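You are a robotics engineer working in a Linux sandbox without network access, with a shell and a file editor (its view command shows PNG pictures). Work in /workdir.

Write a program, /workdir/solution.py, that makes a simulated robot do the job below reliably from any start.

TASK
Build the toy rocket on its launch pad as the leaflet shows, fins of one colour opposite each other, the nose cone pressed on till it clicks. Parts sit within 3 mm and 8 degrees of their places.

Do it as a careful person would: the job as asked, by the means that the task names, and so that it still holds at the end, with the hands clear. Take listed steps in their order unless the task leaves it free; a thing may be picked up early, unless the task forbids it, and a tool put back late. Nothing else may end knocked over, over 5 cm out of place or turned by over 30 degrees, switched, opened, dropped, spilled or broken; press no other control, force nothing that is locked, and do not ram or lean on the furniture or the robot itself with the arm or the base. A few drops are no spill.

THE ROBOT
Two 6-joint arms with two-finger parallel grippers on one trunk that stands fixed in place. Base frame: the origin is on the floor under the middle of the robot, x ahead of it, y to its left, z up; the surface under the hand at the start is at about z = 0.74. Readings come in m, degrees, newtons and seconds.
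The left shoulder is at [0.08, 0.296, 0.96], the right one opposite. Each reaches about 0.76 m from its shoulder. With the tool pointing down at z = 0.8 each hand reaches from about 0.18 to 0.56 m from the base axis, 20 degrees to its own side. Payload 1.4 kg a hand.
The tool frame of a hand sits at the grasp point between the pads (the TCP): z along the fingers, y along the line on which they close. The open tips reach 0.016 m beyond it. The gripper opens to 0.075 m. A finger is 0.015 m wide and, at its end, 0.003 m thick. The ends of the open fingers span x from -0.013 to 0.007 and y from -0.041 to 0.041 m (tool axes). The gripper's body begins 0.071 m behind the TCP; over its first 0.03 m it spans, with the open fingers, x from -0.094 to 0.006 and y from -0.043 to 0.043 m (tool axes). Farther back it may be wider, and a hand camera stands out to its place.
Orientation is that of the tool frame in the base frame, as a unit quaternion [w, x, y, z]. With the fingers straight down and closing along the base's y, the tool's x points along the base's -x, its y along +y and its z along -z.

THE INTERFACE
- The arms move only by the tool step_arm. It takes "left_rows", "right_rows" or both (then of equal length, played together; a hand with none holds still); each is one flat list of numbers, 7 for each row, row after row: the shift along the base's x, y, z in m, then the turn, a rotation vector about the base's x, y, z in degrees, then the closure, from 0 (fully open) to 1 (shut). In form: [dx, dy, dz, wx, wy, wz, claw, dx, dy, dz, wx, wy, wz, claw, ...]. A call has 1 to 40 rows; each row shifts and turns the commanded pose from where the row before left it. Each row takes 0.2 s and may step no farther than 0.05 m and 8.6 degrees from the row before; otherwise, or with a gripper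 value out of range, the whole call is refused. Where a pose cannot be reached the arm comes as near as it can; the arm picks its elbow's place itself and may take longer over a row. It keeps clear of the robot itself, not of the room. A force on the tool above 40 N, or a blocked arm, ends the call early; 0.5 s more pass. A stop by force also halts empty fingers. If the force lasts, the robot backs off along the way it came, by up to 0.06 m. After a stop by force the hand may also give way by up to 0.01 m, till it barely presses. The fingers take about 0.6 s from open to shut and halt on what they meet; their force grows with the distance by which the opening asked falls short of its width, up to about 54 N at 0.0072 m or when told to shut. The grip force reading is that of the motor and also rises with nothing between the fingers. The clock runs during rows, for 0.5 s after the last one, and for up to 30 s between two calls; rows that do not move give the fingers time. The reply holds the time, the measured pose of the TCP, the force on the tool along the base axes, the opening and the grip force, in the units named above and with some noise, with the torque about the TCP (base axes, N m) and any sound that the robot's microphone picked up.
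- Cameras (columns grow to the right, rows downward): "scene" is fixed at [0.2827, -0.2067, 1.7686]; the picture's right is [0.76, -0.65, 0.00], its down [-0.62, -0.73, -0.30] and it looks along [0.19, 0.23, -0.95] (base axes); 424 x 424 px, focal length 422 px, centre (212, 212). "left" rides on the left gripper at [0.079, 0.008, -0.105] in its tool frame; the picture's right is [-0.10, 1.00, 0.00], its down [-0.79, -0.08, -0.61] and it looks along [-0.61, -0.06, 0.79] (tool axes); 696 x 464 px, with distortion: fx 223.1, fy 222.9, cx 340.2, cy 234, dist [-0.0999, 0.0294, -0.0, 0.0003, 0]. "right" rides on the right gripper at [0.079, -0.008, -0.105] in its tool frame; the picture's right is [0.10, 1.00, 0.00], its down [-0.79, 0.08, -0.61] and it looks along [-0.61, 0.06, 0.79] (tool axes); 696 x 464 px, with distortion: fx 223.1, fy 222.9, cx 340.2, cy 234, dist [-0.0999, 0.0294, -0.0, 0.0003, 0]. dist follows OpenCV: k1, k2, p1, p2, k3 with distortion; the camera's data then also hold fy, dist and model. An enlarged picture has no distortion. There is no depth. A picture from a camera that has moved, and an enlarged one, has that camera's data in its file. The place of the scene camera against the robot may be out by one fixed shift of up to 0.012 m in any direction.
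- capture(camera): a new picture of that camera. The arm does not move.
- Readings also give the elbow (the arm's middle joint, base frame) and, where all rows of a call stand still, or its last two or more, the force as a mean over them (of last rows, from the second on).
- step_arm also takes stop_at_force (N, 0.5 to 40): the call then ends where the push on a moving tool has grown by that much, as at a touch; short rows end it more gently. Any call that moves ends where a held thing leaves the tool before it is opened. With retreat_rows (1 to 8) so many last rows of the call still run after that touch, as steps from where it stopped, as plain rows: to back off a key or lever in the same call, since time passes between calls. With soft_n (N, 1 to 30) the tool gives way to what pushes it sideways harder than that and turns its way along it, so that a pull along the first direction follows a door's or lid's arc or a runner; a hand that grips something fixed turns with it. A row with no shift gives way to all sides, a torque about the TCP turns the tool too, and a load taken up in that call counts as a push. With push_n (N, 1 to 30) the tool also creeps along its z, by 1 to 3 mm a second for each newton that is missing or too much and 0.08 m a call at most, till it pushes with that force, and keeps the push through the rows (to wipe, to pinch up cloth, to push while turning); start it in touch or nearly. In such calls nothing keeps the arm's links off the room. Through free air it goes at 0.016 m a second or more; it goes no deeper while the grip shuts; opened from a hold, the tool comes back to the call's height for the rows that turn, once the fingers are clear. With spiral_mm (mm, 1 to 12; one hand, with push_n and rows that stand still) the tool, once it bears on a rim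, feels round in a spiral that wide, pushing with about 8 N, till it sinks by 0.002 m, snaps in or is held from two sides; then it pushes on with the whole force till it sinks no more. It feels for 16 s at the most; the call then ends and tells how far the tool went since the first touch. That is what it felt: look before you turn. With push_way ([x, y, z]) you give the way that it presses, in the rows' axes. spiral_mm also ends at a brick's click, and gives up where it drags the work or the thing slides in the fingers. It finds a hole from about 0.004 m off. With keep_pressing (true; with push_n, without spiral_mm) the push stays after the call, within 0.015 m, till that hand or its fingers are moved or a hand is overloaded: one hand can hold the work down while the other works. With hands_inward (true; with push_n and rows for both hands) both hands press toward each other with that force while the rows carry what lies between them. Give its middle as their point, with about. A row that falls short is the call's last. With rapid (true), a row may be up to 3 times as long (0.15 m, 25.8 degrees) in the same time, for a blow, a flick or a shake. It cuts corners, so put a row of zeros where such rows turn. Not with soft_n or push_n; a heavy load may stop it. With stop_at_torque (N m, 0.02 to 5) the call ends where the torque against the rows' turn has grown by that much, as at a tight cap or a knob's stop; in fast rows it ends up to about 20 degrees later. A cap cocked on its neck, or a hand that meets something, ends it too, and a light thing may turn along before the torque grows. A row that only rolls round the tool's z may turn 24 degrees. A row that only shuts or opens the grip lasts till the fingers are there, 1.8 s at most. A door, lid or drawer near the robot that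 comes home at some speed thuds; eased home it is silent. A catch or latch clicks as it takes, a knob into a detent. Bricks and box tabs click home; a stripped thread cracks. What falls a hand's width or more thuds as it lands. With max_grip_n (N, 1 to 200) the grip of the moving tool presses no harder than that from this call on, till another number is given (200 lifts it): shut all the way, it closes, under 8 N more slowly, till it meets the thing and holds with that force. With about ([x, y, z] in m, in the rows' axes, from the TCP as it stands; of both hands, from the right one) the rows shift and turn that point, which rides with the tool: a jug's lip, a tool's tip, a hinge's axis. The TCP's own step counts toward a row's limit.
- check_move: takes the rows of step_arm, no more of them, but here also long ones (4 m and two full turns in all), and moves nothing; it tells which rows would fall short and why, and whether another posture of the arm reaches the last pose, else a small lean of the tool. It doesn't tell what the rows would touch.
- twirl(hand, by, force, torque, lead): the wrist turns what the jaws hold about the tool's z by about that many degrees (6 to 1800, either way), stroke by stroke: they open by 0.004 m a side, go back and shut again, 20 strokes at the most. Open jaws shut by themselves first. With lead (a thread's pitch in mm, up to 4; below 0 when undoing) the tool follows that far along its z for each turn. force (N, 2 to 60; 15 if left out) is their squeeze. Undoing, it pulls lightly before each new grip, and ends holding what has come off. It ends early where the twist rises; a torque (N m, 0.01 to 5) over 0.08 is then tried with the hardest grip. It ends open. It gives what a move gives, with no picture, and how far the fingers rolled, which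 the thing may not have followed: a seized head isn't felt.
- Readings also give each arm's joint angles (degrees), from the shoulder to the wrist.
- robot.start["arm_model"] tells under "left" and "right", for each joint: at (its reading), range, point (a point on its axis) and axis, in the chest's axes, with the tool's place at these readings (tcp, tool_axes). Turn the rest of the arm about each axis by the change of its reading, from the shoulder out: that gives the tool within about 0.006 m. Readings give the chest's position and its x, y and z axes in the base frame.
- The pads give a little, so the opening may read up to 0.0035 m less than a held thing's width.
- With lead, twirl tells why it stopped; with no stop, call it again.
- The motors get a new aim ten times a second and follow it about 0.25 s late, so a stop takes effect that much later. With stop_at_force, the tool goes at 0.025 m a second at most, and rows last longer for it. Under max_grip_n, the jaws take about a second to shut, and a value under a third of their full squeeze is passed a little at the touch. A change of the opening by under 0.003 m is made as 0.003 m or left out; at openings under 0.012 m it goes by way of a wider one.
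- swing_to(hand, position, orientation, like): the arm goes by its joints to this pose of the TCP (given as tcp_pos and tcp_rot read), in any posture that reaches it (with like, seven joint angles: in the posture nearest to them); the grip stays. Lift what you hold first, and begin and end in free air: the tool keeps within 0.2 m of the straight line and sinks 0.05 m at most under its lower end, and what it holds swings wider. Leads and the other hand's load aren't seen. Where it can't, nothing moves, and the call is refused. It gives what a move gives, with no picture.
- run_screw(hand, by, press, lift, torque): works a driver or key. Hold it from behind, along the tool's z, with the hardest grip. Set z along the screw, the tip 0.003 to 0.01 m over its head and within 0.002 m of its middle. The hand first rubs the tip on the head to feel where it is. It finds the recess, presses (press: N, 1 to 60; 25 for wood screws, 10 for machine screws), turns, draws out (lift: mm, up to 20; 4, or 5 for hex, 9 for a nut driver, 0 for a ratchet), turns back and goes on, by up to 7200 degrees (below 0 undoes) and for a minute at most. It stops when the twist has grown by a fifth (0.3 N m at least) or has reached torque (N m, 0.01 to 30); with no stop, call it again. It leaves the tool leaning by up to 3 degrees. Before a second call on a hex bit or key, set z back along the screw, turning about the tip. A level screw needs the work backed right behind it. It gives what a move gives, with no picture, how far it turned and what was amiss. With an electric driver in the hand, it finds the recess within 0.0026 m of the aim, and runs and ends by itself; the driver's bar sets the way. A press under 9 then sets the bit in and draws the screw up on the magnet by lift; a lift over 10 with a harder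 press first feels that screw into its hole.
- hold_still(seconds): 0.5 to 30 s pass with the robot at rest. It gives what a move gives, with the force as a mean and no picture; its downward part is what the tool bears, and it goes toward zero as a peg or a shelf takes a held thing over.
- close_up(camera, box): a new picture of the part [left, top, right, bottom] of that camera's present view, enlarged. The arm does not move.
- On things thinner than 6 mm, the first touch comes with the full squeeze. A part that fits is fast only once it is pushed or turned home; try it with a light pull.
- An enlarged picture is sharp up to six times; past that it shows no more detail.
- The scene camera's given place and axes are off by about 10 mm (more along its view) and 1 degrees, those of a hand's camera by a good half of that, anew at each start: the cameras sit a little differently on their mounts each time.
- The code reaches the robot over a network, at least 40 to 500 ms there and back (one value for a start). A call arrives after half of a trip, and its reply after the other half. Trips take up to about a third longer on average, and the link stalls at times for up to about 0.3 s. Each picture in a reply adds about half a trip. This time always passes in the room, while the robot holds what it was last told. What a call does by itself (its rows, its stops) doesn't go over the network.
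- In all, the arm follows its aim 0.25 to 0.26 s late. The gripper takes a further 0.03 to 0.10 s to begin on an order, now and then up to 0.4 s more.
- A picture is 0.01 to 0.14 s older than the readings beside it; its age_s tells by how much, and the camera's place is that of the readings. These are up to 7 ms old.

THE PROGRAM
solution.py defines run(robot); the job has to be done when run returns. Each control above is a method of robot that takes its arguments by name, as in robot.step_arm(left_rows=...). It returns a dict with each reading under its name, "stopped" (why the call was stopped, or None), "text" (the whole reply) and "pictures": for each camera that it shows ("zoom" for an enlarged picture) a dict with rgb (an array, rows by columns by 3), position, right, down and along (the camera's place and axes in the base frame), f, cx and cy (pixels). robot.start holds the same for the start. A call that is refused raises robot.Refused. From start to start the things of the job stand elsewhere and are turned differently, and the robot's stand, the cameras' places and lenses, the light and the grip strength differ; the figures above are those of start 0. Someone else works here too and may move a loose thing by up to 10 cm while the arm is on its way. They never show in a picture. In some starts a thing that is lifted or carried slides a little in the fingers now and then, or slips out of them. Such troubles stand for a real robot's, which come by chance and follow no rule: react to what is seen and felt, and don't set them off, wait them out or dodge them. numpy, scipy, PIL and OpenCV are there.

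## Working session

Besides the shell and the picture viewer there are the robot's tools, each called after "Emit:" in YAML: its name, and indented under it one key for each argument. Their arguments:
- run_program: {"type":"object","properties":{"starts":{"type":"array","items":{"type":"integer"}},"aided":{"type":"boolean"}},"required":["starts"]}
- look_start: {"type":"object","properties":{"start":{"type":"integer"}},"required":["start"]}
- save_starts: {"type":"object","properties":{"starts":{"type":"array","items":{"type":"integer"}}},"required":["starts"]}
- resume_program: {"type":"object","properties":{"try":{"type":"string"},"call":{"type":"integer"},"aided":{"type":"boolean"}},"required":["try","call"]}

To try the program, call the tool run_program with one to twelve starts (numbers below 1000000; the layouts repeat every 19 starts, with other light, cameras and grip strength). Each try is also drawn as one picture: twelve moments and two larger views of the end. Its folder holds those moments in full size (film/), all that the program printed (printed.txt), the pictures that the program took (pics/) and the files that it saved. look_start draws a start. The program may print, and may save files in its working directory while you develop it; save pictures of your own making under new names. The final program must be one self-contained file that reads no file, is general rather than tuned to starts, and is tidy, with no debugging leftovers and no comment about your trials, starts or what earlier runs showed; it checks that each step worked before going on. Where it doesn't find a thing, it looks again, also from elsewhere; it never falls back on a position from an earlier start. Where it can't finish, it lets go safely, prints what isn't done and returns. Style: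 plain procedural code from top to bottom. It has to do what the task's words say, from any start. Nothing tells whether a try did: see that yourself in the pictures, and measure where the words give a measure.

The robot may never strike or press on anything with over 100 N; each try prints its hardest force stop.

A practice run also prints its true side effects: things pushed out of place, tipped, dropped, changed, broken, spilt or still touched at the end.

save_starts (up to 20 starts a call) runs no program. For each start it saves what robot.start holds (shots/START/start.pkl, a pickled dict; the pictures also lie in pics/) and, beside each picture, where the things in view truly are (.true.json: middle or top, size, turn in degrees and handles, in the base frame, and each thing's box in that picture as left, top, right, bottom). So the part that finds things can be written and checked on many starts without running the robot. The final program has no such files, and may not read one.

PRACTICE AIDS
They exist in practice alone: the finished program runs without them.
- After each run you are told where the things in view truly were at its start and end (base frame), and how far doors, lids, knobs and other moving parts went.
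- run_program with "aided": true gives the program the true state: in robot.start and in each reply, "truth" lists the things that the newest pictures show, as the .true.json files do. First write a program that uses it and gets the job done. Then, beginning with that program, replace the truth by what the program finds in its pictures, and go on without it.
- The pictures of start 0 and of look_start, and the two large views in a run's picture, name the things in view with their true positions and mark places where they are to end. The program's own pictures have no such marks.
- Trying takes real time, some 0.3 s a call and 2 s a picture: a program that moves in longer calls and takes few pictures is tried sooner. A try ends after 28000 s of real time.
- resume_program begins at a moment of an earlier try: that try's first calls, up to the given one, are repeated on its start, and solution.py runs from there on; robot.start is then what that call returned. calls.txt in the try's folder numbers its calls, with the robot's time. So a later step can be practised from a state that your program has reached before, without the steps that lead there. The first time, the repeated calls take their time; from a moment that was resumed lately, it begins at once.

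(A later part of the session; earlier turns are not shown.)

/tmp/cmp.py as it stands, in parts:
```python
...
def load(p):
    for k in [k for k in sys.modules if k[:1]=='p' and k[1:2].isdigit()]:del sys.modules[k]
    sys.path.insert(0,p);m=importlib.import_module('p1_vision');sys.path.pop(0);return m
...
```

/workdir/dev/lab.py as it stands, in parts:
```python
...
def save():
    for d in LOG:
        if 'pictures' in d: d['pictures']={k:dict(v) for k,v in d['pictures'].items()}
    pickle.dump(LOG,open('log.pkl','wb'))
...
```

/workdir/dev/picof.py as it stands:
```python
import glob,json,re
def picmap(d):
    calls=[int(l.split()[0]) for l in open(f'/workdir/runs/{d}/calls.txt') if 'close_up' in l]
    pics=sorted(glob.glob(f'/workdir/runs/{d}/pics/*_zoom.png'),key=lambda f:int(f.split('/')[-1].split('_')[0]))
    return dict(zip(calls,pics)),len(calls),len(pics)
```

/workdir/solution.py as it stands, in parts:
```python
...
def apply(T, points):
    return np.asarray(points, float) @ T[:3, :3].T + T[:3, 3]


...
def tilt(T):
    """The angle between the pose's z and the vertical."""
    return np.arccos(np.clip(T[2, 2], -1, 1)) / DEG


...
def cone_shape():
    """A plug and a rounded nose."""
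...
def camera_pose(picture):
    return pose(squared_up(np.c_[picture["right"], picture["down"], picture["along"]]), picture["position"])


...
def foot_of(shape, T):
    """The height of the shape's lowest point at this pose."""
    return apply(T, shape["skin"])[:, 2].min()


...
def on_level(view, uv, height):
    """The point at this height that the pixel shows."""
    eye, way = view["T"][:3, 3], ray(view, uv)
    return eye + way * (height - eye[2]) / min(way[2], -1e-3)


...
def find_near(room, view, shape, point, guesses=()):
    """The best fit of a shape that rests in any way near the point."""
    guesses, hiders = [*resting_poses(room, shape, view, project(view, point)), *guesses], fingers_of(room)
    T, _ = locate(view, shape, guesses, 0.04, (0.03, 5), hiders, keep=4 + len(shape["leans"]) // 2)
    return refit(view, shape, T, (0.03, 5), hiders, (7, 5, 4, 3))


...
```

```bash
cd /workdir && cat dev/l.sh; cat dev/dbg.py | head -120; ls runs/030_start213 | head
```

```text
# usage: l.sh RUN from to [grep -v pattern]
awk -F'[][|]' -v a=$2 -v b=$3 '$2>=a && $2<=b' /workdir/runs/$1/out.txt | grep -v "${4:-^$}" | sed 's/  */ /g; s/\[ /[/g' | cut -c1-${W:-150}
import pickle, time, os, traceback
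np.set_printoptions(precision=3,suppress=True,linewidth=220)
DBG=dict(n=0,calls=0,truth={},t0=time.time(),views=[],room=None,clock=0)
def note(*a):
    with open('out.txt','a') as f: f.write('[%d|%d] '%(DBG['calls'],DBG['n'])+' '.join(('%.3g'%x if isinstance(x,float) else str(np.round(x,3 if np.abs(x).max()<1.2 else 1)) if isinstance(x,np.ndarray) and x.size else str(x)) for x in a)+'\n')
class Spy:
    Refused=None
    def __init__(s,r):
        s.r=r;s.start=r.start;s.Refused=r.Refused;s.take(r.start)
    def take(s,r):
        for t in r.get('truth') or []:
            DBG['truth'].setdefault(t['name'],[]).append((DBG['calls'],t))
    def __getattr__(s,k):
        def f(**kw):
            if DBG['calls']>CAP:raise KeyError('cap')
            r=getattr(s.r,k)(**kw);DBG['calls']+=1;s.take(r)
            extra=[l for l in r['text'].split('\n') if not l.startswith(('left_','right_','clock','chest')) and 'times; it has' not in l and 'joints allow' not in l and 'head pan' not in l]
            if extra or r.get('stopped'):note('  >>',k,{a:b for a,b in kw.items() if 'rows' not in a},r.get('stopped'),extra)
            if k=='close_up':DBG['pic']=r['pictures']['zoom']
            return r
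        return f
def _draw(v,m,T,img,hiders=(),col=None):
    e=seen_edges(v,m,T,hiders)
    if len(e['points']):
        uv,n=in_picture(v,e,T)
        for (x,y),p,r in zip(uv.clip(-99,999),e['paints'],e['rim']): cv2.circle(img,(int(x*16),int(y*16)),14,col or ((255,255,255) if p else (255,0,255) if r else (0,255,255)),-1,cv2.LINE_AA,4)
_photograph=photograph
def photograph(arm,*a,**k):
    v=_photograph(arm,*a,**k);DBG['n']+=1;v['n']=DBG['n'];v['raw']=DBG['pic']['rgb'];v['drawn']=v['raw'].copy()
    os.makedirs('v',exist_ok=True);cv2.imwrite('v/%03d.jpg'%v['n'],v['raw'][...,::-1],[1,92])
    DBG['views'].append(dict(n=v['n'],call=DBG['calls'],side=arm['side'],f=v['f'],c=v['c'],T=v['T'],q=v['q'],tool=tool_pose(arm),width=arm['width'],fits=[]))
    return v
def shown(v,shape,T,score,hiders=()):
    _draw(v,shape,T,v['drawn'],hiders);v['k']=v.get('k',0)+1
    cv2.putText(v['drawn'],'%d %s %.2f'%(v['n'],shape['sign'],score),(5,24*v['k']),0,.75,(255,255,0),2)
    cv2.imwrite('v/%03d.jpg'%v['n'],v['drawn'][...,::-1],[1,92])
    DBG['views'][v['n']-1]['fits'].append((shape['sign'],shape['reach'],v['T'].copy(),T,score))
_play=play
def play(arm,aims,**k):
    _play(arm,aims,**k);r=arm['reply'];h=arm['side']
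    DBG.setdefault('plays',[]).append(dict(call=DBG['calls'],side=h,aim=arm['aim'].copy(),q=arm['q'].copy(),w=np.r_[r.get(h+'_mean force',r[h+'_ft_force']),r[h+'_wrist_torque']],J=chain(arm,arm['q'])[1],holds=arm['holds'],clock=r['clock']))
    return r
NAMES={'pad':'launch pad','hub':'fin hub','tube':'rocket body tube','cone':'nose cone','holder':'fin holder'}
def versus(room):
    for n,t in room['things'].items():
        if t['T'] is None: note('   ',n,'not found');continue
        L=DBG['truth'].get(NAMES.get(n,n.split()[-2:][0]+' rocket fin'))
        c=middle_of(t)
        if not L: note('   ',n,c,tilt(t['T']));continue
        tr=min((x for k,x in L if k==L[-1][0]),key=lambda x:size(c-x['centre']))
        note('   ',n,c,'err',(c-tr['centre'])*1e3,'tilt',tilt(t['T']),tr['tilt'],'yaw',heading(t['T'][:3,0]),tr['yaw'],'n',len(t['sightings']))
    for a in room['arms']:note('   ',a['side'],a['errors'][:6]/DEG,a['errors'][6:9]*1e3,a['errors'][9:]/DEG,'slack',a['slack'].ravel()/DEG)
    note('    floor',room['floor']*1e3-700,'far',room['far'],'cpu',time.process_time())
def checkpoint(room,tag):
    r=dict(room);r['wide']=[];robot=room['arms'][0]['robot']
    keep=[(a['reply'],a['lens']) for a in room['arms']]
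    for a in room['arms']:
        a['robot']=None;a['reply']={k:v for k,v in a['reply'].items() if k!='pictures'}
    pickle.dump((r,DBG['calls'],DBG['n']),open('ck_%s.pkl'%tag,'wb'))
    for a in room['arms']:a['robot']=robot
    note('CHECKPOINT',tag,DBG['calls'])
def restore(robot,path):
    room,DBG['calls'],DBG['n0']=pickle.load(open('/workdir/runs/'+path,'rb'))
    for a in room['arms']:a['robot']=robot;a.setdefault('clicked',False);a.setdefault('adrift',False);a.setdefault('casts',[]);a['other']=[b for b in room['arms'] if b is not a][0]
    return room
_run=run
def run(robot):
    try:_run(Spy(robot))
    except Exception:note(traceback.format_exc());print(traceback.format_exc()[-600:])
    pickle.dump(dict(views=DBG['views'],truth=DBG['truth'],plays=DBG.get('plays')),open('dbg.pkl','wb'));note('END',time.time()-DBG['t0'],time.process_time())
CAP=1300
RESUME=None
def resumed(robot,room,steps):
    return (room,steps) if not RESUME else (restore(robot,'%s/ck_%d.pkl'%RESUME),steps[RESUME[1]:])
if RESUME: new_room=lambda robot:None
calls.txt
ck_1.pkl
ck_2.pkl
ck_3.pkl
ck_4.pkl
ck_5.pkl
ck_6.pkl
ck_7.pkl
ck_8.pkl
ck_9.pkl
```

```bash
cd /workdir && for r in runs/030_start21[0-9] runs/031_start30[4-9] runs/035_*; do echo "== $r"; awk '/plan cone/{p=1} p&&/sight cone|  part |width|TROUBLE|travel left/{print; n++} n>9{exit}' $r/out.txt | grep -E "sight cone|  part |TROUBLE|width" | sed 's/  */ /g; s/\[ /[/g' | cut -c1-130 | sed -n '3,5p'; done 2>/dev/null | head -70; echo; grep -H -B3 "left the tool" runs/0[23]*/out.txt | grep -E "travel|left the" | grep -v TROUBLE | sed 's/  */ /g; s/\[ /[/g; s/runs.//; s/out.txt//' | cut -c1-120 | head -50
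```

```text
== runs/030_start210
[374|114] width 41.5 of 42.4 29.5
[376|115] sight cone left [0.773 0.77 ] [0.6 0.1 0.1 0.2 0.4 -1.3]
[379|116] sight cone left [0.757 0.757] [-0.7 0.1 -0.4 0.3 -0.3 -1.5]
== runs/030_start213
[431|132] width 41.5 of 42.4 27.5
[433|133] sight cone left [0.756 0.747] [0.141 -0.019 0.494 -0.159 -0.097 -0.432]
[435|134] sight cone left [0.847] [-0.14 -0.422 -0.766 -0.182 -0.018 -0.267]
== runs/030_start216
[342|116] width 41.3 of 42.4 27.5
[344|117] sight cone left [0.801] [0.68 0.432 -0.603 -0.788 0.257 -0.139]
[350|119] part 0.9 [0.807 -0.288 0.015 -0.845 -0.582 -0.016] [24.9 -0.6 13. ]
== runs/030_start217
[420|131] width 41.5 of 42.4 27.9
[422|132] sight cone left [0.81] [1.2 0.5 -1. 0.7 -2. -0.3]
[425|133] sight cone left [0.823] [1.2 2.1 -0.3 -0.5 0.3 -0.1]
== runs/030_start219
[375|121] width 41.8 of 42.4 27.6
[377|122] sight cone left [0.815] [0.486 0.12 -0.126 -0.047 0.611 -0.587]
[383|124] part 0.857 [0.6 -1.9 0.8 -1.1 0.4 0. ] [24.6 -0.3 12.9]
== runs/031_start304
[377|120] width 41.7 of 42.4 26.2
[379|121] sight cone left [0.757 0.757] [-0.575 -0.188 -0.479 0.763 -0.904 1.042]
[385|123] part 0.912 [0. 0.3 2.7 -0.1 -1.2 -0. ] [22.7 -0.2 10.5]
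== runs/031_start305
[371|117] width 41.6 of 42.4 28.8
[373|118] sight cone left [0.799 0.799] [-0.077 -0.679 0.443 0.015 -0.01 0.049]
[376|119] sight cone left [0.731 0.73 ] [0.199 -0.199 -0.223 0.228 0.004 0.011]
== runs/031_start306
[384|124] width 41.7 of 42.4 27.2
[386|125] sight cone left [0.82] [0.105 -0.455 -0.388 -0.016 0.104 0.038]
[388|126] sight cone left [0.828] [0.857 0.732 -0.094 0.014 -0.069 0.23 ]
== runs/031_start307
[385|123] width 41.4 of 42.4 27.9
[387|124] sight cone left [0.933] [0. 0.2 -1.6 -1.3 2.2 -0.2]
[389|125] sight cone left [0.936] [-0.21 -0.007 0.244 0.183 -0.091 -0.056]
== runs/031_start308
[432|141] width 41.5 of 42.4 26.8
[434|142] sight cone left [0.867] [-1.1 0.2 -0.6 -1.1 -3. 0.2]
[436|143] sight cone left [0.933] [0.303 0.434 -0.498 0.351 -0.141 -0.188]
== runs/031_start309
[362|115] width 41.6 of 42.4 26.1
[364|116] sight cone left [0.743 0.741] [0.7 -1.2 0.4 1.3 0.3 -0.6]
[370|118] part 0.809 [-0.1 -2.7 0.1 -0.1 0.2 0. ] [24.3 0.2 12.8]
== runs/035_start315
[443|150] width 41.8 of 42.4 28.6
[445|151] sight cone left [0.756 0.756] [-0.39 -0.28 0.68 -0.545 -0.683 -0.255]
[447|152] sight cone left [0.885] [0.233 -0.158 0.221 0.058 -0.027 -0.025]
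== runs/035_start316
[483|159] width 41.5 of 42.4 26.2
[485|160] sight cone left [0.886] [0.462 0.171 -0.095 0.037 0.08 0.336]
[488|161] sight cone left [0.867] [-1.1 -1.4 0.2 0. -0. 0.1]
== runs/035_start317
[468|155] width 42.3 of 43.2 28.1
[470|156] sight cone left [0.851] [-2.7 -0.2 -1.9 2.5 0.4 -5.2]
[472|157] sight cone left [0.891] [-2.1 0.7 0.1 -0.2 -1.1 -5. ]
== runs/035_start318
[503|166] width 41.6 of 42.4 27.9
[505|167] sight cone left [0.808] [0.905 0.349 0.325 -0.08 0.053 -0.168]
[508|168] sight cone left [0.85] [0.474 0.375 -1.036 -1.058 0.782 -0.635]

021_start1/:[360|119] >> step_arm {} stopped in row 9 (left hand): the held thing left the tool; the commanded pose is n
023_start11/-[487|165] travel left [0.402 0.037 0.954] routes [-14. -8.1 -7.2 -4. 22. ] 17.6
023_start11/:[488|165] >> step_arm {} stopped in row 7 (left hand): the held thing left the tool; the commanded pose is 
023_start13/-[377|123] travel left [0.395 0.042 0.958] routes [-20.2 -20.8 -18.2 -8.8 16.6 22. ] 17.6
023_start13/:[378|123] >> step_arm {} stopped in row 7 (left hand): the held thing left the tool; the commanded pose is 
023_start13/:[506|161] >> step_arm {} stopped in row 7 (left hand): the held thing left the tool; the commanded pose is 
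023_start18/:[60|41] >> step_arm {} stopped in row 9 (left hand): the held thing left the tool; the commanded pose is no
023_start18/:[510|155] >> step_arm {} stopped in row 9 (left hand): the held thing left the tool; the commanded pose is 
023_start5/-[71|45] travel left [0.391 0.049 0.843] routes [26.1] 20
023_start5/:[72|45] >> step_arm {} stopped in row 7 (left hand): the held thing left the tool; the commanded pose is now
023_start5/-[118|62] travel left [0.38 0.038 0.917] routes [1.1 13.1 22.2] 20
023_start5/:[119|62] >> step_arm {} stopped in row 10 (left hand): the held thing left the tool; the commanded pose is n
025_start7/:[541|124] >> step_arm {} stopped in row 8 (right hand): the held thing left the tool; the commanded pose is 
028_start119/:[236|91] >> step_arm {} stopped in row 11 (right hand): the held thing left the tool; the commanded pose i
029_start130/:[536|78] >> step_arm {} stopped in row 7 (left hand): the held thing left the tool; the commanded pose is 
030_start213/-[451|138] travel left [0.418 0.022 0.955] routes [-12.4 -9.9 -6.8 -5.8 3.8 22. ] 17.6
030_start213/:[452|138] >> step_arm {} stopped in row 36 (left hand): the held thing left the tool; the commanded pose i
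030_start225/:[224|91] >> step_arm {} stopped in row 9 (right hand): the held thing left the tool; the commanded pose is
030_start227/:[80|45] >> step_arm {} stopped in row 9 (right hand): the held thing left the tool; the commanded pose is 
030_start227/-[85|46] travel right [0.441 -0.14 0.855] routes [-1.7 23.7] 20
030_start227/:[86|46] >> step_arm {} stopped in row 7 (right hand): the held thing left the tool; the commanded pose is 
031_start314/-[64|43] travel left [0.389 0.041 0.843] routes [50.6] 20
031_start314/:[65|43] >> step_arm {} stopped in row 8 (left hand): the held thing left the tool; the commanded pose is n
031_start314/:[100|58] >> step_arm {} stopped in row 9 (right hand): the held thing left the tool; the commanded pose is
032_start225/:[366|69] >> step_arm {'max_grip_n': 20} stopped in row 4 (right hand): the held thing left the tool; the c
032_start225/-[517|117] travel left [0.29 0.36 1.02] routes [83.4] 20
032_start225/:[518|117] >> step_arm {} stopped in row 11 (left hand): the held thing left the tool; the commanded pose i
033_start225/-[484|3] travel left [0.373 0.235 0.808] routes [42.7] 20
033_start225/:[485|3] >> step_arm {} stopped in row 40 (left hand): the held thing left the tool; the commanded pose is 
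033_start225/-[517|11] travel left [0.369 0.222 0.82 ] routes [41.1] 20
033_start225/:[519|11] >> step_arm {} stopped in row 1 (left hand): the held thing left the tool; the commanded pose is 
035_start318/-[63|45] travel left [0.429 0.11 0.844] routes [19.7] 15.8
035_start318/:[64|45] >> step_arm {} stopped in row 10 (left hand): the held thing left the tool; the commanded pose is 
```

```bash
cd /workdir && PYTHONPATH=dev python3 - <<'E'
import json,numpy as np
from picof import *
from PIL import Image, ImageDraw
d='039_start38004'
m,a,b=picmap(d)
ks=[k for k in m if k>398][:48]
W,H=200,133
M=Image.new('RGB',(W*8,H*6),'white')
for i,n in enumerate(ks):
    im=Image.open(m[n]).convert('RGB').resize((W,H))
    ImageDraw.Draw(im).text((4,4),f'{n}',fill=(0,0,255))
    M.paste(im,(i%8*W,i//8*H))
M.save('/tmp/m.png')
E
```

```text
(no output)
```

View /tmp/m.png

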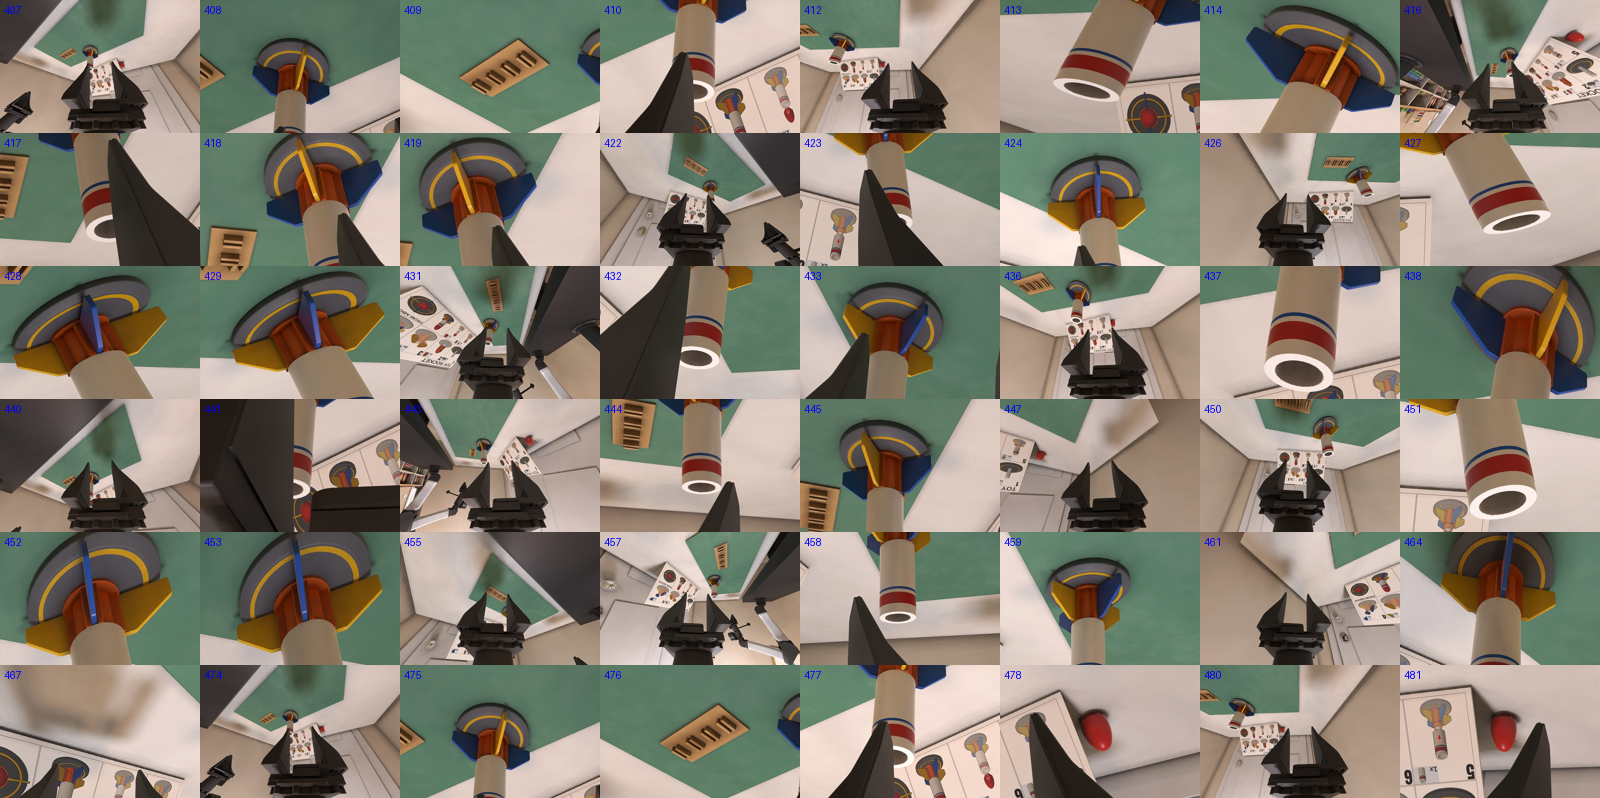

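```bash
cd /workdir && python3 - <<'E'
import json,glob
for s in range(19):
    L={}
    for f in glob.glob(f'shots/{s}/pics/*.true.json'):
        j=json.load(open(f)); j=j if isinstance(j,list) else j.get('things',j)
        for t in j: L[t['name']]=t
    if s==0: print(L.keys()); print(L.get('rocket leaflet'))
    l=L.get('rocket leaflet');b=L.get('green project board')
    print(s,l and (l['centre'],l['yaw']),b and (b['centre'],b['yaw'],b.get('size')))
E
```

```text
dict_keys(['launch pad', 'fin hub', 'yellow rocket fin', 'blue rocket fin', 'rocket body tube', 'nose cone', 'green project board', 'fin holder'])
None
0 None ([0.426, 0.062, 0.744], -92.0, [0.66, 0.3, 0.009])
1 None ([0.428, 0.048, 0.744], -88.0, [0.66, 0.3, 0.009])
2 None ([0.373, -0.043, 0.744], -91.0, [0.66, 0.3, 0.009])
3 ([0.694, 0.007, 0.873], -90.0) ([0.413, 0.065, 0.744], -87.0, [0.66, 0.3, 0.009])
4 None ([0.346, 0.044, 0.744], -89.0, [0.66, 0.3, 0.009])
5 None ([0.476, 0.094, 0.744], -88.0, [0.66, 0.3, 0.009])
6 None ([0.409, 0.095, 0.744], -92.0, [0.66, 0.3, 0.009])
7 None ([0.343, -0.066, 0.744], -88.0, [0.66, 0.3, 0.009])
8 None ([0.335, 0.095, 0.744], -88.0, [0.66, 0.3, 0.009])
9 None ([0.347, 0.089, 0.744], -90.0, [0.66, 0.3, 0.009])
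10 None ([0.337, 0.053, 0.744], -93.0, [0.66, 0.3, 0.009])
11 ([0.674, 0.07, 0.873], -109.0) ([0.342, -0.005, 0.744], -91.0, [0.66, 0.3, 0.009])
12 None ([0.433, 0.009, 0.744], -91.0, [0.66, 0.3, 0.009])
13 ([0.716, -0.111, 0.873], -84.0) ([0.345, -0.015, 0.744], -90.0, [0.66, 0.3, 0.009])
14 None ([0.398, -0.089, 0.744], -88.0, [0.66, 0.3, 0.009])
15 ([0.671, -0.03, 0.873], -108.0) ([0.289, 0.003, 0.744], -88.0, [0.66, 0.3, 0.009])
16 ([0.675, -0.129, 0.873], -108.0) ([0.315, 0.017, 0.744], -96.0, [0.66, 0.3, 0.009])
17 None ([0.402, -0.057, 0.744], -89.0, [0.66, 0.3, 0.009])
18 None ([0.354, 0.013, 0.744], -92.0, [0.66, 0.3, 0.009])
```

```bash
cd /workdir && sed -n '160,390p' dev/p1_vision.py | grep -v "^$" | sed -n '22,230p'
```

```text
                add_line(shape, [x, ys[0], z], [x, ys[1], z], 2.5)
            for y in ys:
                add_line(shape, [xs[0], y, z], [xs[1], y, z], 2.5)
    return finished(shape)
# ---------------------------------------------------------------- seeing a shape in a picture
# A paint's hue fades in, is sure, and fades out between the first four values; the last two do so for saturation.
PAINTS = {"orange": (6, 10, 25, 31, 0.38, 0.55), "red": (-22, -14, 7, 11, 0.38, 0.55),
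          "yellow": (31, 37, 64, 74, 0.42, 0.58), "tan": (15, 21, 35, 41, 0.24, 0.34),
          "blue": (-175, -160, -115, -95, 0.22, 0.40), "green": (58, 75, 170, 185, 0.10, 0.20),
          "gloss": (-30, -18, 14, 22, 0.22, 0.40)}  # gloss: the cone's red, which mirrors the room at its rim
BOARD_COLOUR = np.array([0.74, 1, 0.83])  # the board's red, green and blue in the light that these values are for
def paint_share(rgb, paint):
    """From 0 to 1: how surely each pixel shows this paint."""
    if " or " in paint:
        return np.maximum(*(paint_share(rgb, one) for one in paint.split(" or ")))
    hue, sat, val = np.moveaxis(cv2.cvtColor(rgb.astype(np.float32), cv2.COLOR_RGB2HSV), -1, 0)
    if paint == "dark":
        return ramp(val, 100, 55) * ramp(sat, 0.6, 0.45)
    h0, h1, h2, h3, s0, s1 = PAINTS[paint]
    hue = (h1 + h2) / 2 + wrapped(hue - (h1 + h2) / 2)
    return ramp(hue, h0, h1) * ramp(hue, h3, h2) * ramp(sat, s0, s1) * ramp(sat * val, 6, 14)
def project(view, points):
    """The pixels at which the view shows these points."""
    q = apply(inv(view["T"]), points)
    return q[..., :2] / np.maximum(q[..., 2:], 0.005) * view["f"] + view["c"]
def ray(view, uv):
    """The direction in which this pixel looks."""
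    return view["T"][:3, :3] @ unit(np.r_[(np.asarray(uv) - view["c"]) / view["f"], 1])
def blocked(solids, eye, points, far=1.0, slack=8e-5):
    """Which of the rays from the eye to the points (or beyond) run into one of the solids."""
    hit = np.zeros(len(points), bool)
    for planes in solids:
        rate = (points - eye) @ planes[:, :3].T
        at = -(planes[:, :3] @ eye + planes[:, 3] + slack) / np.where(np.abs(rate) < 1e-12, 1e-12, rate)
        hit |= np.where(rate < 0, at, 0).max(1).clip(0) < np.where(rate >= 0, at, far).min(1).clip(None, far)
    return hit
def outline(shape, eye):
    """The shape's edge points, with those of its curved sides as seen from the eye."""
    points, ways, paints, sides = (shape[k] for k in ("points", "ways", "paints", "sides"))
    if len(shape["limbs"]):
        r, z, slope = np.tile(shape["limbs"].T, 2)
        cos = (r + slope * (eye[2] - z)) / max(size(eye[:2]), 1e-6)
        a = heading(eye) * DEG + np.arccos(np.clip(cos, -1, 1)) * np.repeat([-1, 1], len(r) // 2)
        limb = np.c_[r * np.cos(a), r * np.sin(a), z]
        run = np.cumsum(np.linalg.norm(np.diff(limb, axis=0, prepend=0), axis=1)) // 0.0014
        keep = (np.abs(cos) < 1) & (np.diff(run, prepend=0) > 0)
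        colour = np.full(len(r), shape["paint"], "U8")
        for paint, lo, hi in shape.get("bands", ()):
            colour[(z > lo) & (z < hi)] = paint
        points = np.vstack([points, limb[keep]])
        ways = np.vstack([ways, unit(np.cross(np.c_[np.cos(a), np.sin(a), -slope], limb - eye))[keep]])
        paints, sides = np.r_[paints, colour[keep]], np.vstack([sides, 0 * limb[keep]])
    return points, ways, paints, sides
def own_edges(view, shape, T, hiders):
    """The edge points that this view can see, each with the way out of its paint."""
    eye = apply(inv(T), view["T"][:3, 3])
    points, ways, paints, sides = outline(shape, eye)
    out = np.cross(ways, unit(points - eye))
    keep = ~blocked(shape["solids"], eye, points) & (np.linalg.norm(out, axis=1) > 0.2)
    for other, place in hiders:
        keep &= ~blocked(other["solids"], apply(inv(place), view["T"][:3, 3]), apply(inv(place) @ T, points))
    points, ways, paints, sides, out = points[keep], ways[keep], paints[keep], sides[keep], unit(out[keep])
    ahead, behind = (blocked(shape["solids"], eye, points + s * out, 9, 0) for s in (7e-4, -7e-4))
    facing = np.sum(out * sides, axis=1)
    rim = (ahead != behind) & ~sides.any(axis=1)
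    out[np.where(rim, ahead, facing > 0)] *= -1
    paints = np.where(rim | (np.abs(facing) > 0.15), paints, "")
    return dict(points=points, out=out, paints=paints, rim=rim)
def seen_edges(view, shape, T, hiders=()):
    """The seen edges of the shape together with those of its cargo (shapes, and their poses on it)."""
    parts, sets = [(shape, np.eye(4)), *shape["cargo"]], []
    for k, (part, place) in enumerate(parts):
        edges = own_edges(view, part, T @ place, [*hiders, *((other, T @ at) for other, at in parts[:k] + parts[k + 1:])])
        sets.append(dict(edges, points=apply(place, edges["points"]), out=edges["out"] @ place[:3, :3].T))
    return {key: np.concatenate([edges[key] for edges in sets]) for key in sets[0]}
def in_picture(view, edges, T):
    """Pixel places of the edge points, and the pixel directions out of their paint."""
    uv = project(view, apply(T, edges["points"]))
    return uv, unit(project(view, apply(T, edges["points"] + 1e-4 * edges["out"])) - uv)
def find_edges(view, edges, T, span, lenient):
    """Looks across each edge for the real one: its offset in pixels and how sure it is.
    A lenient look also takes edges that lack the right paint."""
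    uv, out = in_picture(view, edges, T)
    steps = np.arange(-span - 3, span + 4)
    strips = 0
    for along in (-1.5, 0, 1.5):
        grid = (uv[:, None] + out[:, None] * steps[:, None] + along * out[:, None, ::-1] * [-1, 1]).astype(np.float32)
        strips = strips + cv2.remap(view["rgb"], grid[..., 0], grid[..., 1], cv2.INTER_LINEAR,
                                    borderMode=cv2.BORDER_REPLICATE) / 3
    slope = np.linalg.norm(strips[:, 2:] - strips[:, :-2], axis=2)[:, 1:-1]
    middle = slope[:, 1:-1]
    contrast = middle / (strips[:, 3:-3].mean(2) + 25)
    sure = (middle >= slope[:, 2:]) * (middle > slope[:, :-2]) * np.sqrt(ramp(contrast, 0.04, 0.3))
    for paint in set(edges["paints"]) - {""}:
        rows = edges["paints"] == paint
        share = paint_share(strips[rows], paint)
        sure[rows] *= ramp(np.maximum(share[:, :-6], share[:, 1:-5]) - share[:, 6:], 0.05, 0.5).clip(0.6 * lenient)
    best = (sure * np.exp(-(steps[3:-3] / (span + 1)) ** 2)).argmax(1)
    rows = np.arange(len(best))
    a, b, c = slope[rows, best], slope[rows, best + 1], slope[rows, best + 2]
    offset = best - span + np.clip(0.5 * (a - c) / np.minimum(a - 2 * b + c, -1e-6), -0.5, 0.5)
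    inside = np.all((uv > 3) & (uv < np.array(view["rgb"].shape[1::-1]) - 4), axis=1)
    return offset, sure[rows, best] * inside, out
def fit(views, shape, start, spread, spans=(14, 10, 7, 5, 4, 3, 3), hiders=(), lenient=False):
    """Moves the shape from its start pose till its edges lie on those in the views. The spread
    (metres, degrees) says how far off that pose may be. Gives the pose and the share
    of the edges that were found."""
    T = start
    trust = np.diag(np.repeat([1 / spread[0], 1 / (spread[1] * DEG)], 3)) ** 2
    for round_, span in enumerate(spans):
        if round_ in (0, len(spans) // 2, len(spans) - 1):
            sets = [seen_edges(view, shape, T, hiders) for view in views]
        centre = apply(T, shape["middle"])
        rates, offsets, weights, counts = [], [], [], []
        for view, edges in zip(views, sets):
            if not len(edges["points"]):
                continue
            offset, sure, out = find_edges(view, edges, T, span, lenient)
            points = apply(T, edges["points"])
            q = apply(inv(view["T"]), points)
            rate = np.c_[out, -np.sum(out * q[:, :2], axis=1) / q[:, 2]] * view["f"] / q[:, 2:] @ view["T"][:3, :3].T
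            count = np.where(edges["paints"] != "", 1, np.where(edges["rim"], 0.7, 0.3))
            rates.append(np.c_[rate, np.cross(points - centre, rate)])
            offsets.append(offset)
            weights.append(sure * count ** (3 if span > 7 else 1))
            counts.append(count)
        if not rates:
            return T, 0.0
        J, offset, weight, count = map(np.concatenate, (rates, offsets, weights, counts))
        pull = np.r_[apply(start, shape["middle"]) - centre, gap(T, start)[3:]]
        x = np.zeros(6)
        for _ in range(5):
            w = weight / (1 + ((offset - J @ x) / (0.35 * span)) ** 2) ** 2 / (0.6 * span) ** 2
            x = np.linalg.solve(J.T @ (J * w[:, None]) + trust, J.T @ (w * offset) + trust @ pull)
        T = shifted(turned(T, turn(x[3:]), centre), x[:3])
    found = np.sum(count * ramp(weight / count, 0.1, 0.5) * ramp(np.abs(offset - J @ x), 2, 1))
    return T, found / max(count.sum(), 40)
def best_fit(fits):
    """Of these poses with their scores, the one with the highest."""
    return max(fits, key=lambda pair: pair[1])
def slide_over(view, shape, T, limit, hiders=()):
    """Slides the shape across the view, by up to the limit (m), to where its paints match best."""
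    edges = seen_edges(view, shape, T, hiders)
    if not np.any(edges["paints"] != ""):
        return 0.0, T
    eye, centre = view["T"][:3, 3], apply(T, shape["middle"])
    n = int(np.clip(limit * view["f"] / apply(inv(view["T"]), centre)[2] / 4, 2, 70))
    uv, out = in_picture(view, edges, T)
    total = np.zeros((2 * n + 1, 2 * n + 1), np.float32)
    for paint in set(edges["paints"]) - {""}:
        if paint not in view["maps"]:
            small = cv2.resize(paint_share(view["rgb"], paint), None, fx=0.25, fy=0.25, interpolation=cv2.INTER_AREA)
            view["maps"][paint] = cv2.copyMakeBorder(cv2.GaussianBlur(small, (0, 0), 1), *[200] * 4, cv2.BORDER_CONSTANT)
        share, rows = view["maps"][paint], edges["paints"] == paint
        sides = [np.round((uv[rows] - 1.5) / 4 + s * out[rows]).astype(int) + 200 - n for s in (-1.3, 1.8)]
        for (u0, v0), (u1, v1) in zip(*np.clip(sides, 0, np.array(share.shape[::-1]) - 2 * n - 1)):
            total += (share[v0:v0 + 2 * n + 1, u0:u0 + 2 * n + 1] - share[v1:v1 + 2 * n + 1, u1:u1 + 2 * n + 1]).clip(0)
    v, u = np.mgrid[-n:n + 1, -n:n + 1]
    total *= (1 - 0.25 * (u * u + v * v) / n ** 2) / np.sum(edges["paints"] != "")
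    best = total.argmax()
    way = ray(view, project(view, centre) + 4 * np.array([u.flat[best], v.flat[best]]))
    return float(total.flat[best]), shifted(T, eye + way * size(centre - eye) - centre)
def locate(view, shape, guesses, limit, spread, hiders=(), keep=3):
    """The best fit of the shape near any of the guessed poses."""
    eye, slid = view["T"][:3, 3], []
    for T in guesses:
        way = unit(apply(T, shape["middle"]) - eye)
        depths = (0,) if limit < 0.012 else (-0.5 * limit, 0, 0.5 * limit)
        slid.append(sorted((slide_over(view, shape, shifted(T, way * d), limit, hiders) for d in depths),
                           key=lambda s: -s[0]))
    starts = [T for _, T in sorted((s for group in slid for s in group[:2]), key=lambda s: -s[0])[:keep]]
    return best_fit(fit([view], shape, T, spread, hiders=hiders) for T in starts)
def refit(view, shape, T, spread, hiders, spans=(14, 10, 7, 5, 4, 3, 3)):
    """Fits once more. Edges that lack their paint, as in gloss or shadow, count half in the score."""
    T, strict = fit([view], shape, T, spread, spans, hiders)
    T, lenient = fit([view], shape, T, spread, (3, 3), hiders, lenient=True)
    return T, (strict + lenient) / 2
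```

```bash
cd /workdir && cat > /tmp/r.py <<'E'
import sys,json,numpy as np
sys.path[:0]=['/workdir/dev','/workdir']
sys.dont_write_bytecode=True
from picof import *
import solution as S
from PIL import Image
np.set_printoptions(precision=3,suppress=True,linewidth=200)
d='039_start38004'
m,a,b=picmap(d)
shape=S.cone_shape()
room=dict(floor=0.749)
for n in [k for k in m if k>398]:
    j=json.load(open(m[n][:-3]+'json'))
    T=S.camera_pose(j)
    if T[0,3]>0.43: print(n,'cam',T[:3,3],T[:3,2],j['f'])
E
python3 /tmp/r.py; python3 - <<'E'
import json,glob
for f in glob.glob('/workdir/shots/3/pics/*.true.json'):
    j=json.load(open(f)); j=j if isinstance(j,list) else j.get('things',j)
    for t in j:
        if 'leaflet' in t['name']: print(t)
E
```

```text
467 cam [ 0.461 -0.173  0.861] [ 0.775  0.589 -0.228] 533.8
613 cam [ 0.481 -0.218  0.872] [ 0.771  0.595 -0.229] 512.0
{'name': 'rocket leaflet', 'centre': [0.694, 0.007, 0.873], 'size': [0.42, 0.193, 0.265], 'yaw': -90.0, 'tilt': 0, 'foot_top_z': [0.74, 1.005], 'box': [48, 44, 238, 177]}
{'name': 'rocket leaflet', 'centre': [0.694, 0.007, 0.873], 'size': [0.42, 0.193, 0.265], 'yaw': -90.0, 'tilt': 0, 'foot_top_z': [0.74, 1.005], 'box': [422, 307, 640, 486]}
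{'name': 'rocket leaflet', 'centre': [0.694, 0.007, 0.873], 'size': [0.42, 0.193, 0.265], 'yaw': -90.0, 'tilt': 0, 'foot_top_z': [0.74, 1.005], 'box': [165, 255, 377, 421]}
```

```bash
cd /workdir && cat > /tmp/r.py <<'E'
import sys,json,numpy as np,cv2
sys.path[:0]=['/workdir/dev','/workdir']
sys.dont_write_bytecode=True
from picof import *
import solution as S
from PIL import Image
from multiprocessing import Pool
np.set_printoptions(precision=3,suppress=True,linewidth=200)
d=sys.argv[1]
m,a,b=picmap(d)
shape=S.cone_shape()
room=dict(floor=0.749,arms=[],far=0.56)
def one(n):
    j=json.load(open(m[n][:-3]+'json'))
    rgb=cv2.GaussianBlur(np.array(Image.open(m[n]).convert('RGB')).astype(np.float32),(0,0),.8)
    view=dict(rgb=rgb,maps={},f=j['f'],c=np.array([j['cx'],j['cy']])-.5,T=S.camera_pose(j))
    if j['f']<300: return None
    p=S.on_level(view,np.array(rgb.shape[1::-1])/2,0.774)
    T,s=S.find_near(room,view,shape,p)
    return n,view['T'][:3,3],p,round(s,2),S.apply(T,shape['middle']),round(S.tilt(T)),round(S.foot_of(shape,T),3)
for r in Pool(8).map(one,[k for k in m if k>int(sys.argv[2])]):
    if r and r[3]>0.42: print(*r)
E
nproc; python3 /tmp/r.py 039_start38004 398 | head -50
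```

```text
2
444 [0.347 0.417 1.066] [ 0.48  -0.198  0.774] 0.44 [ 0.474 -0.167  0.798] 109 0.777
458 [ 0.368 -0.412  1.067] [0.464 0.27  0.774] 0.45 [0.464 0.251 0.79 ] 103 0.77
478 [0.175 0.224 1.104] [0.753 0.206 0.774] 0.99 [0.722 0.204 0.793] 6 0.759
481 [0.152 0.362 1.084] [0.717 0.205 0.774] 0.95 [0.714 0.212 0.78 ] 4 0.746
487 [0.313 0.261 1.067] [0.744 0.193 0.774] 0.96 [0.723 0.198 0.793] 6 0.759
503 [ 0.328 -0.252  1.062] [ 0.801 -0.104  0.774] 0.74 [ 0.813 -0.102  0.771] 117 0.749
509 [0.243 0.139 1.055] [0.742 0.215 0.774] 0.77 [0.715 0.205 0.794] 7 0.759
517 [0.349 0.417 1.068] [0.734 0.211 0.774] 0.93 [0.72  0.214 0.787] 6 0.753
518 [0.349 0.417 1.068] [ 0.478 -0.194  0.774] 0.44 [ 0.472 -0.163  0.799] 109 0.778
522 [0.211 0.36  1.074] [0.702 0.212 0.774] 0.98 [0.707 0.211 0.775] 4 0.741
533 [ 0.368 -0.412  1.065] [ 0.815 -0.112  0.774] 0.71 [ 0.836 -0.088  0.761] 106 0.741
534 [ 0.368 -0.412  1.065] [0.464 0.268 0.774] 0.44 [0.462 0.247 0.792] 110 0.771
545 [0.176 0.226 1.103] [0.425 0.048 0.774] 0.43 [0.422 0.037 0.81 ] 6 0.776
548 [0.176 0.226 1.103] [0.753 0.206 0.774] 0.98 [0.722 0.204 0.793] 6 0.759
551 [0.153 0.361 1.083] [0.719 0.206 0.774] 0.96 [0.714 0.213 0.781] 4 0.747
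557 [0.314 0.263 1.068] [0.743 0.192 0.774] 0.95 [0.723 0.198 0.793] 6 0.759
573 [ 0.328 -0.251  1.063] [ 0.802 -0.102  0.774] 0.72 [ 0.813 -0.101  0.771] 118 0.748
579 [0.242 0.14  1.054] [0.742 0.213 0.774] 0.77 [0.716 0.205 0.793] 7 0.759
588 [0.347 0.418 1.067] [0.733 0.212 0.774] 0.85 [0.717 0.217 0.79 ] 7 0.755
589 [0.347 0.418 1.067] [ 0.48  -0.196  0.774] 0.45 [ 0.475 -0.168  0.797] 108 0.776
592 [0.211 0.358 1.073] [0.701 0.213 0.774] 0.98 [0.708 0.212 0.775] 4 0.741
603 [ 0.367 -0.412  1.066] [ 0.814 -0.112  0.774] 0.72 [ 0.836 -0.089  0.761] 106 0.741
604 [ 0.367 -0.412  1.067] [0.463 0.266 0.774] 0.43 [0.463 0.247 0.791] 110 0.771
623 [0.175 0.225 1.103] [0.75  0.206 0.774] 0.98 [0.722 0.204 0.793] 6 0.759
629 [0.153 0.361 1.083] [0.719 0.204 0.774] 0.96 [0.715 0.212 0.78 ] 4 0.746
634 [0.314 0.261 1.067] [0.744 0.192 0.774] 0.96 [0.723 0.198 0.793] 6 0.759
641 [ 0.184 -0.223  1.1  ] [ 0.834 -0.124  0.774] 0.74 [ 0.839 -0.117  0.77 ] 114 0.749
646 [ 0.164 -0.366  1.08 ] [ 0.803 -0.13   0.774] 0.79 [ 0.829 -0.125  0.762] 112 0.741
652 [ 0.327 -0.251  1.063] [ 0.801 -0.103  0.774] 0.65 [ 0.808 -0.105  0.774] 117 0.752
653 [ 0.327 -0.251  1.063] [0.494 0.261 0.774] 0.43 [0.502 0.314 0.749] 108 0.729
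658 [0.243 0.139 1.054] [0.742 0.213 0.774] 0.77 [0.716 0.205 0.793] 7 0.759
669 [0.348 0.417 1.065] [0.734 0.211 0.774] 0.93 [0.72  0.214 0.787] 6 0.753
671 [0.348 0.417 1.065] [ 0.48  -0.199  0.774] 0.44 [ 0.474 -0.167  0.798] 108 0.778
674 [0.211 0.36  1.074] [0.7   0.213 0.774] 0.98 [0.708 0.211 0.775] 4 0.741
679 [ 0.246 -0.135  1.052] [ 0.822 -0.156  0.774] 0.76 [ 0.837 -0.152  0.77 ] 111 0.749
687 [ 0.367 -0.41   1.066] [ 0.813 -0.112  0.774] 0.71 [ 0.836 -0.089  0.762] 106 0.742
689 [ 0.367 -0.411  1.066] [0.464 0.266 0.774] 0.46 [0.463 0.249 0.791] 102 0.771
693 [ 0.217 -0.363  1.071] [ 0.747 -0.155  0.774] 0.78 [ 0.805 -0.131  0.744] 115 0.723
732 [ 0.328 -0.252  1.063] [0.496 0.26  0.774] 0.44 [0.506 0.303 0.754] 94 0.733
746 [0.348 0.418 1.066] [ 0.479 -0.197  0.774] 0.44 [ 0.474 -0.167  0.798] 109 0.777
760 [ 0.367 -0.411  1.067] [0.464 0.266 0.774] 0.46 [0.464 0.248 0.791] 102 0.771
814 [0.348 0.417 1.066] [ 0.478 -0.196  0.774] 0.44 [ 0.474 -0.168  0.797] 108 0.776
826 [ 0.368 -0.411  1.066] [0.464 0.267 0.774] 0.46 [0.464 0.25  0.79 ] 103 0.77
```

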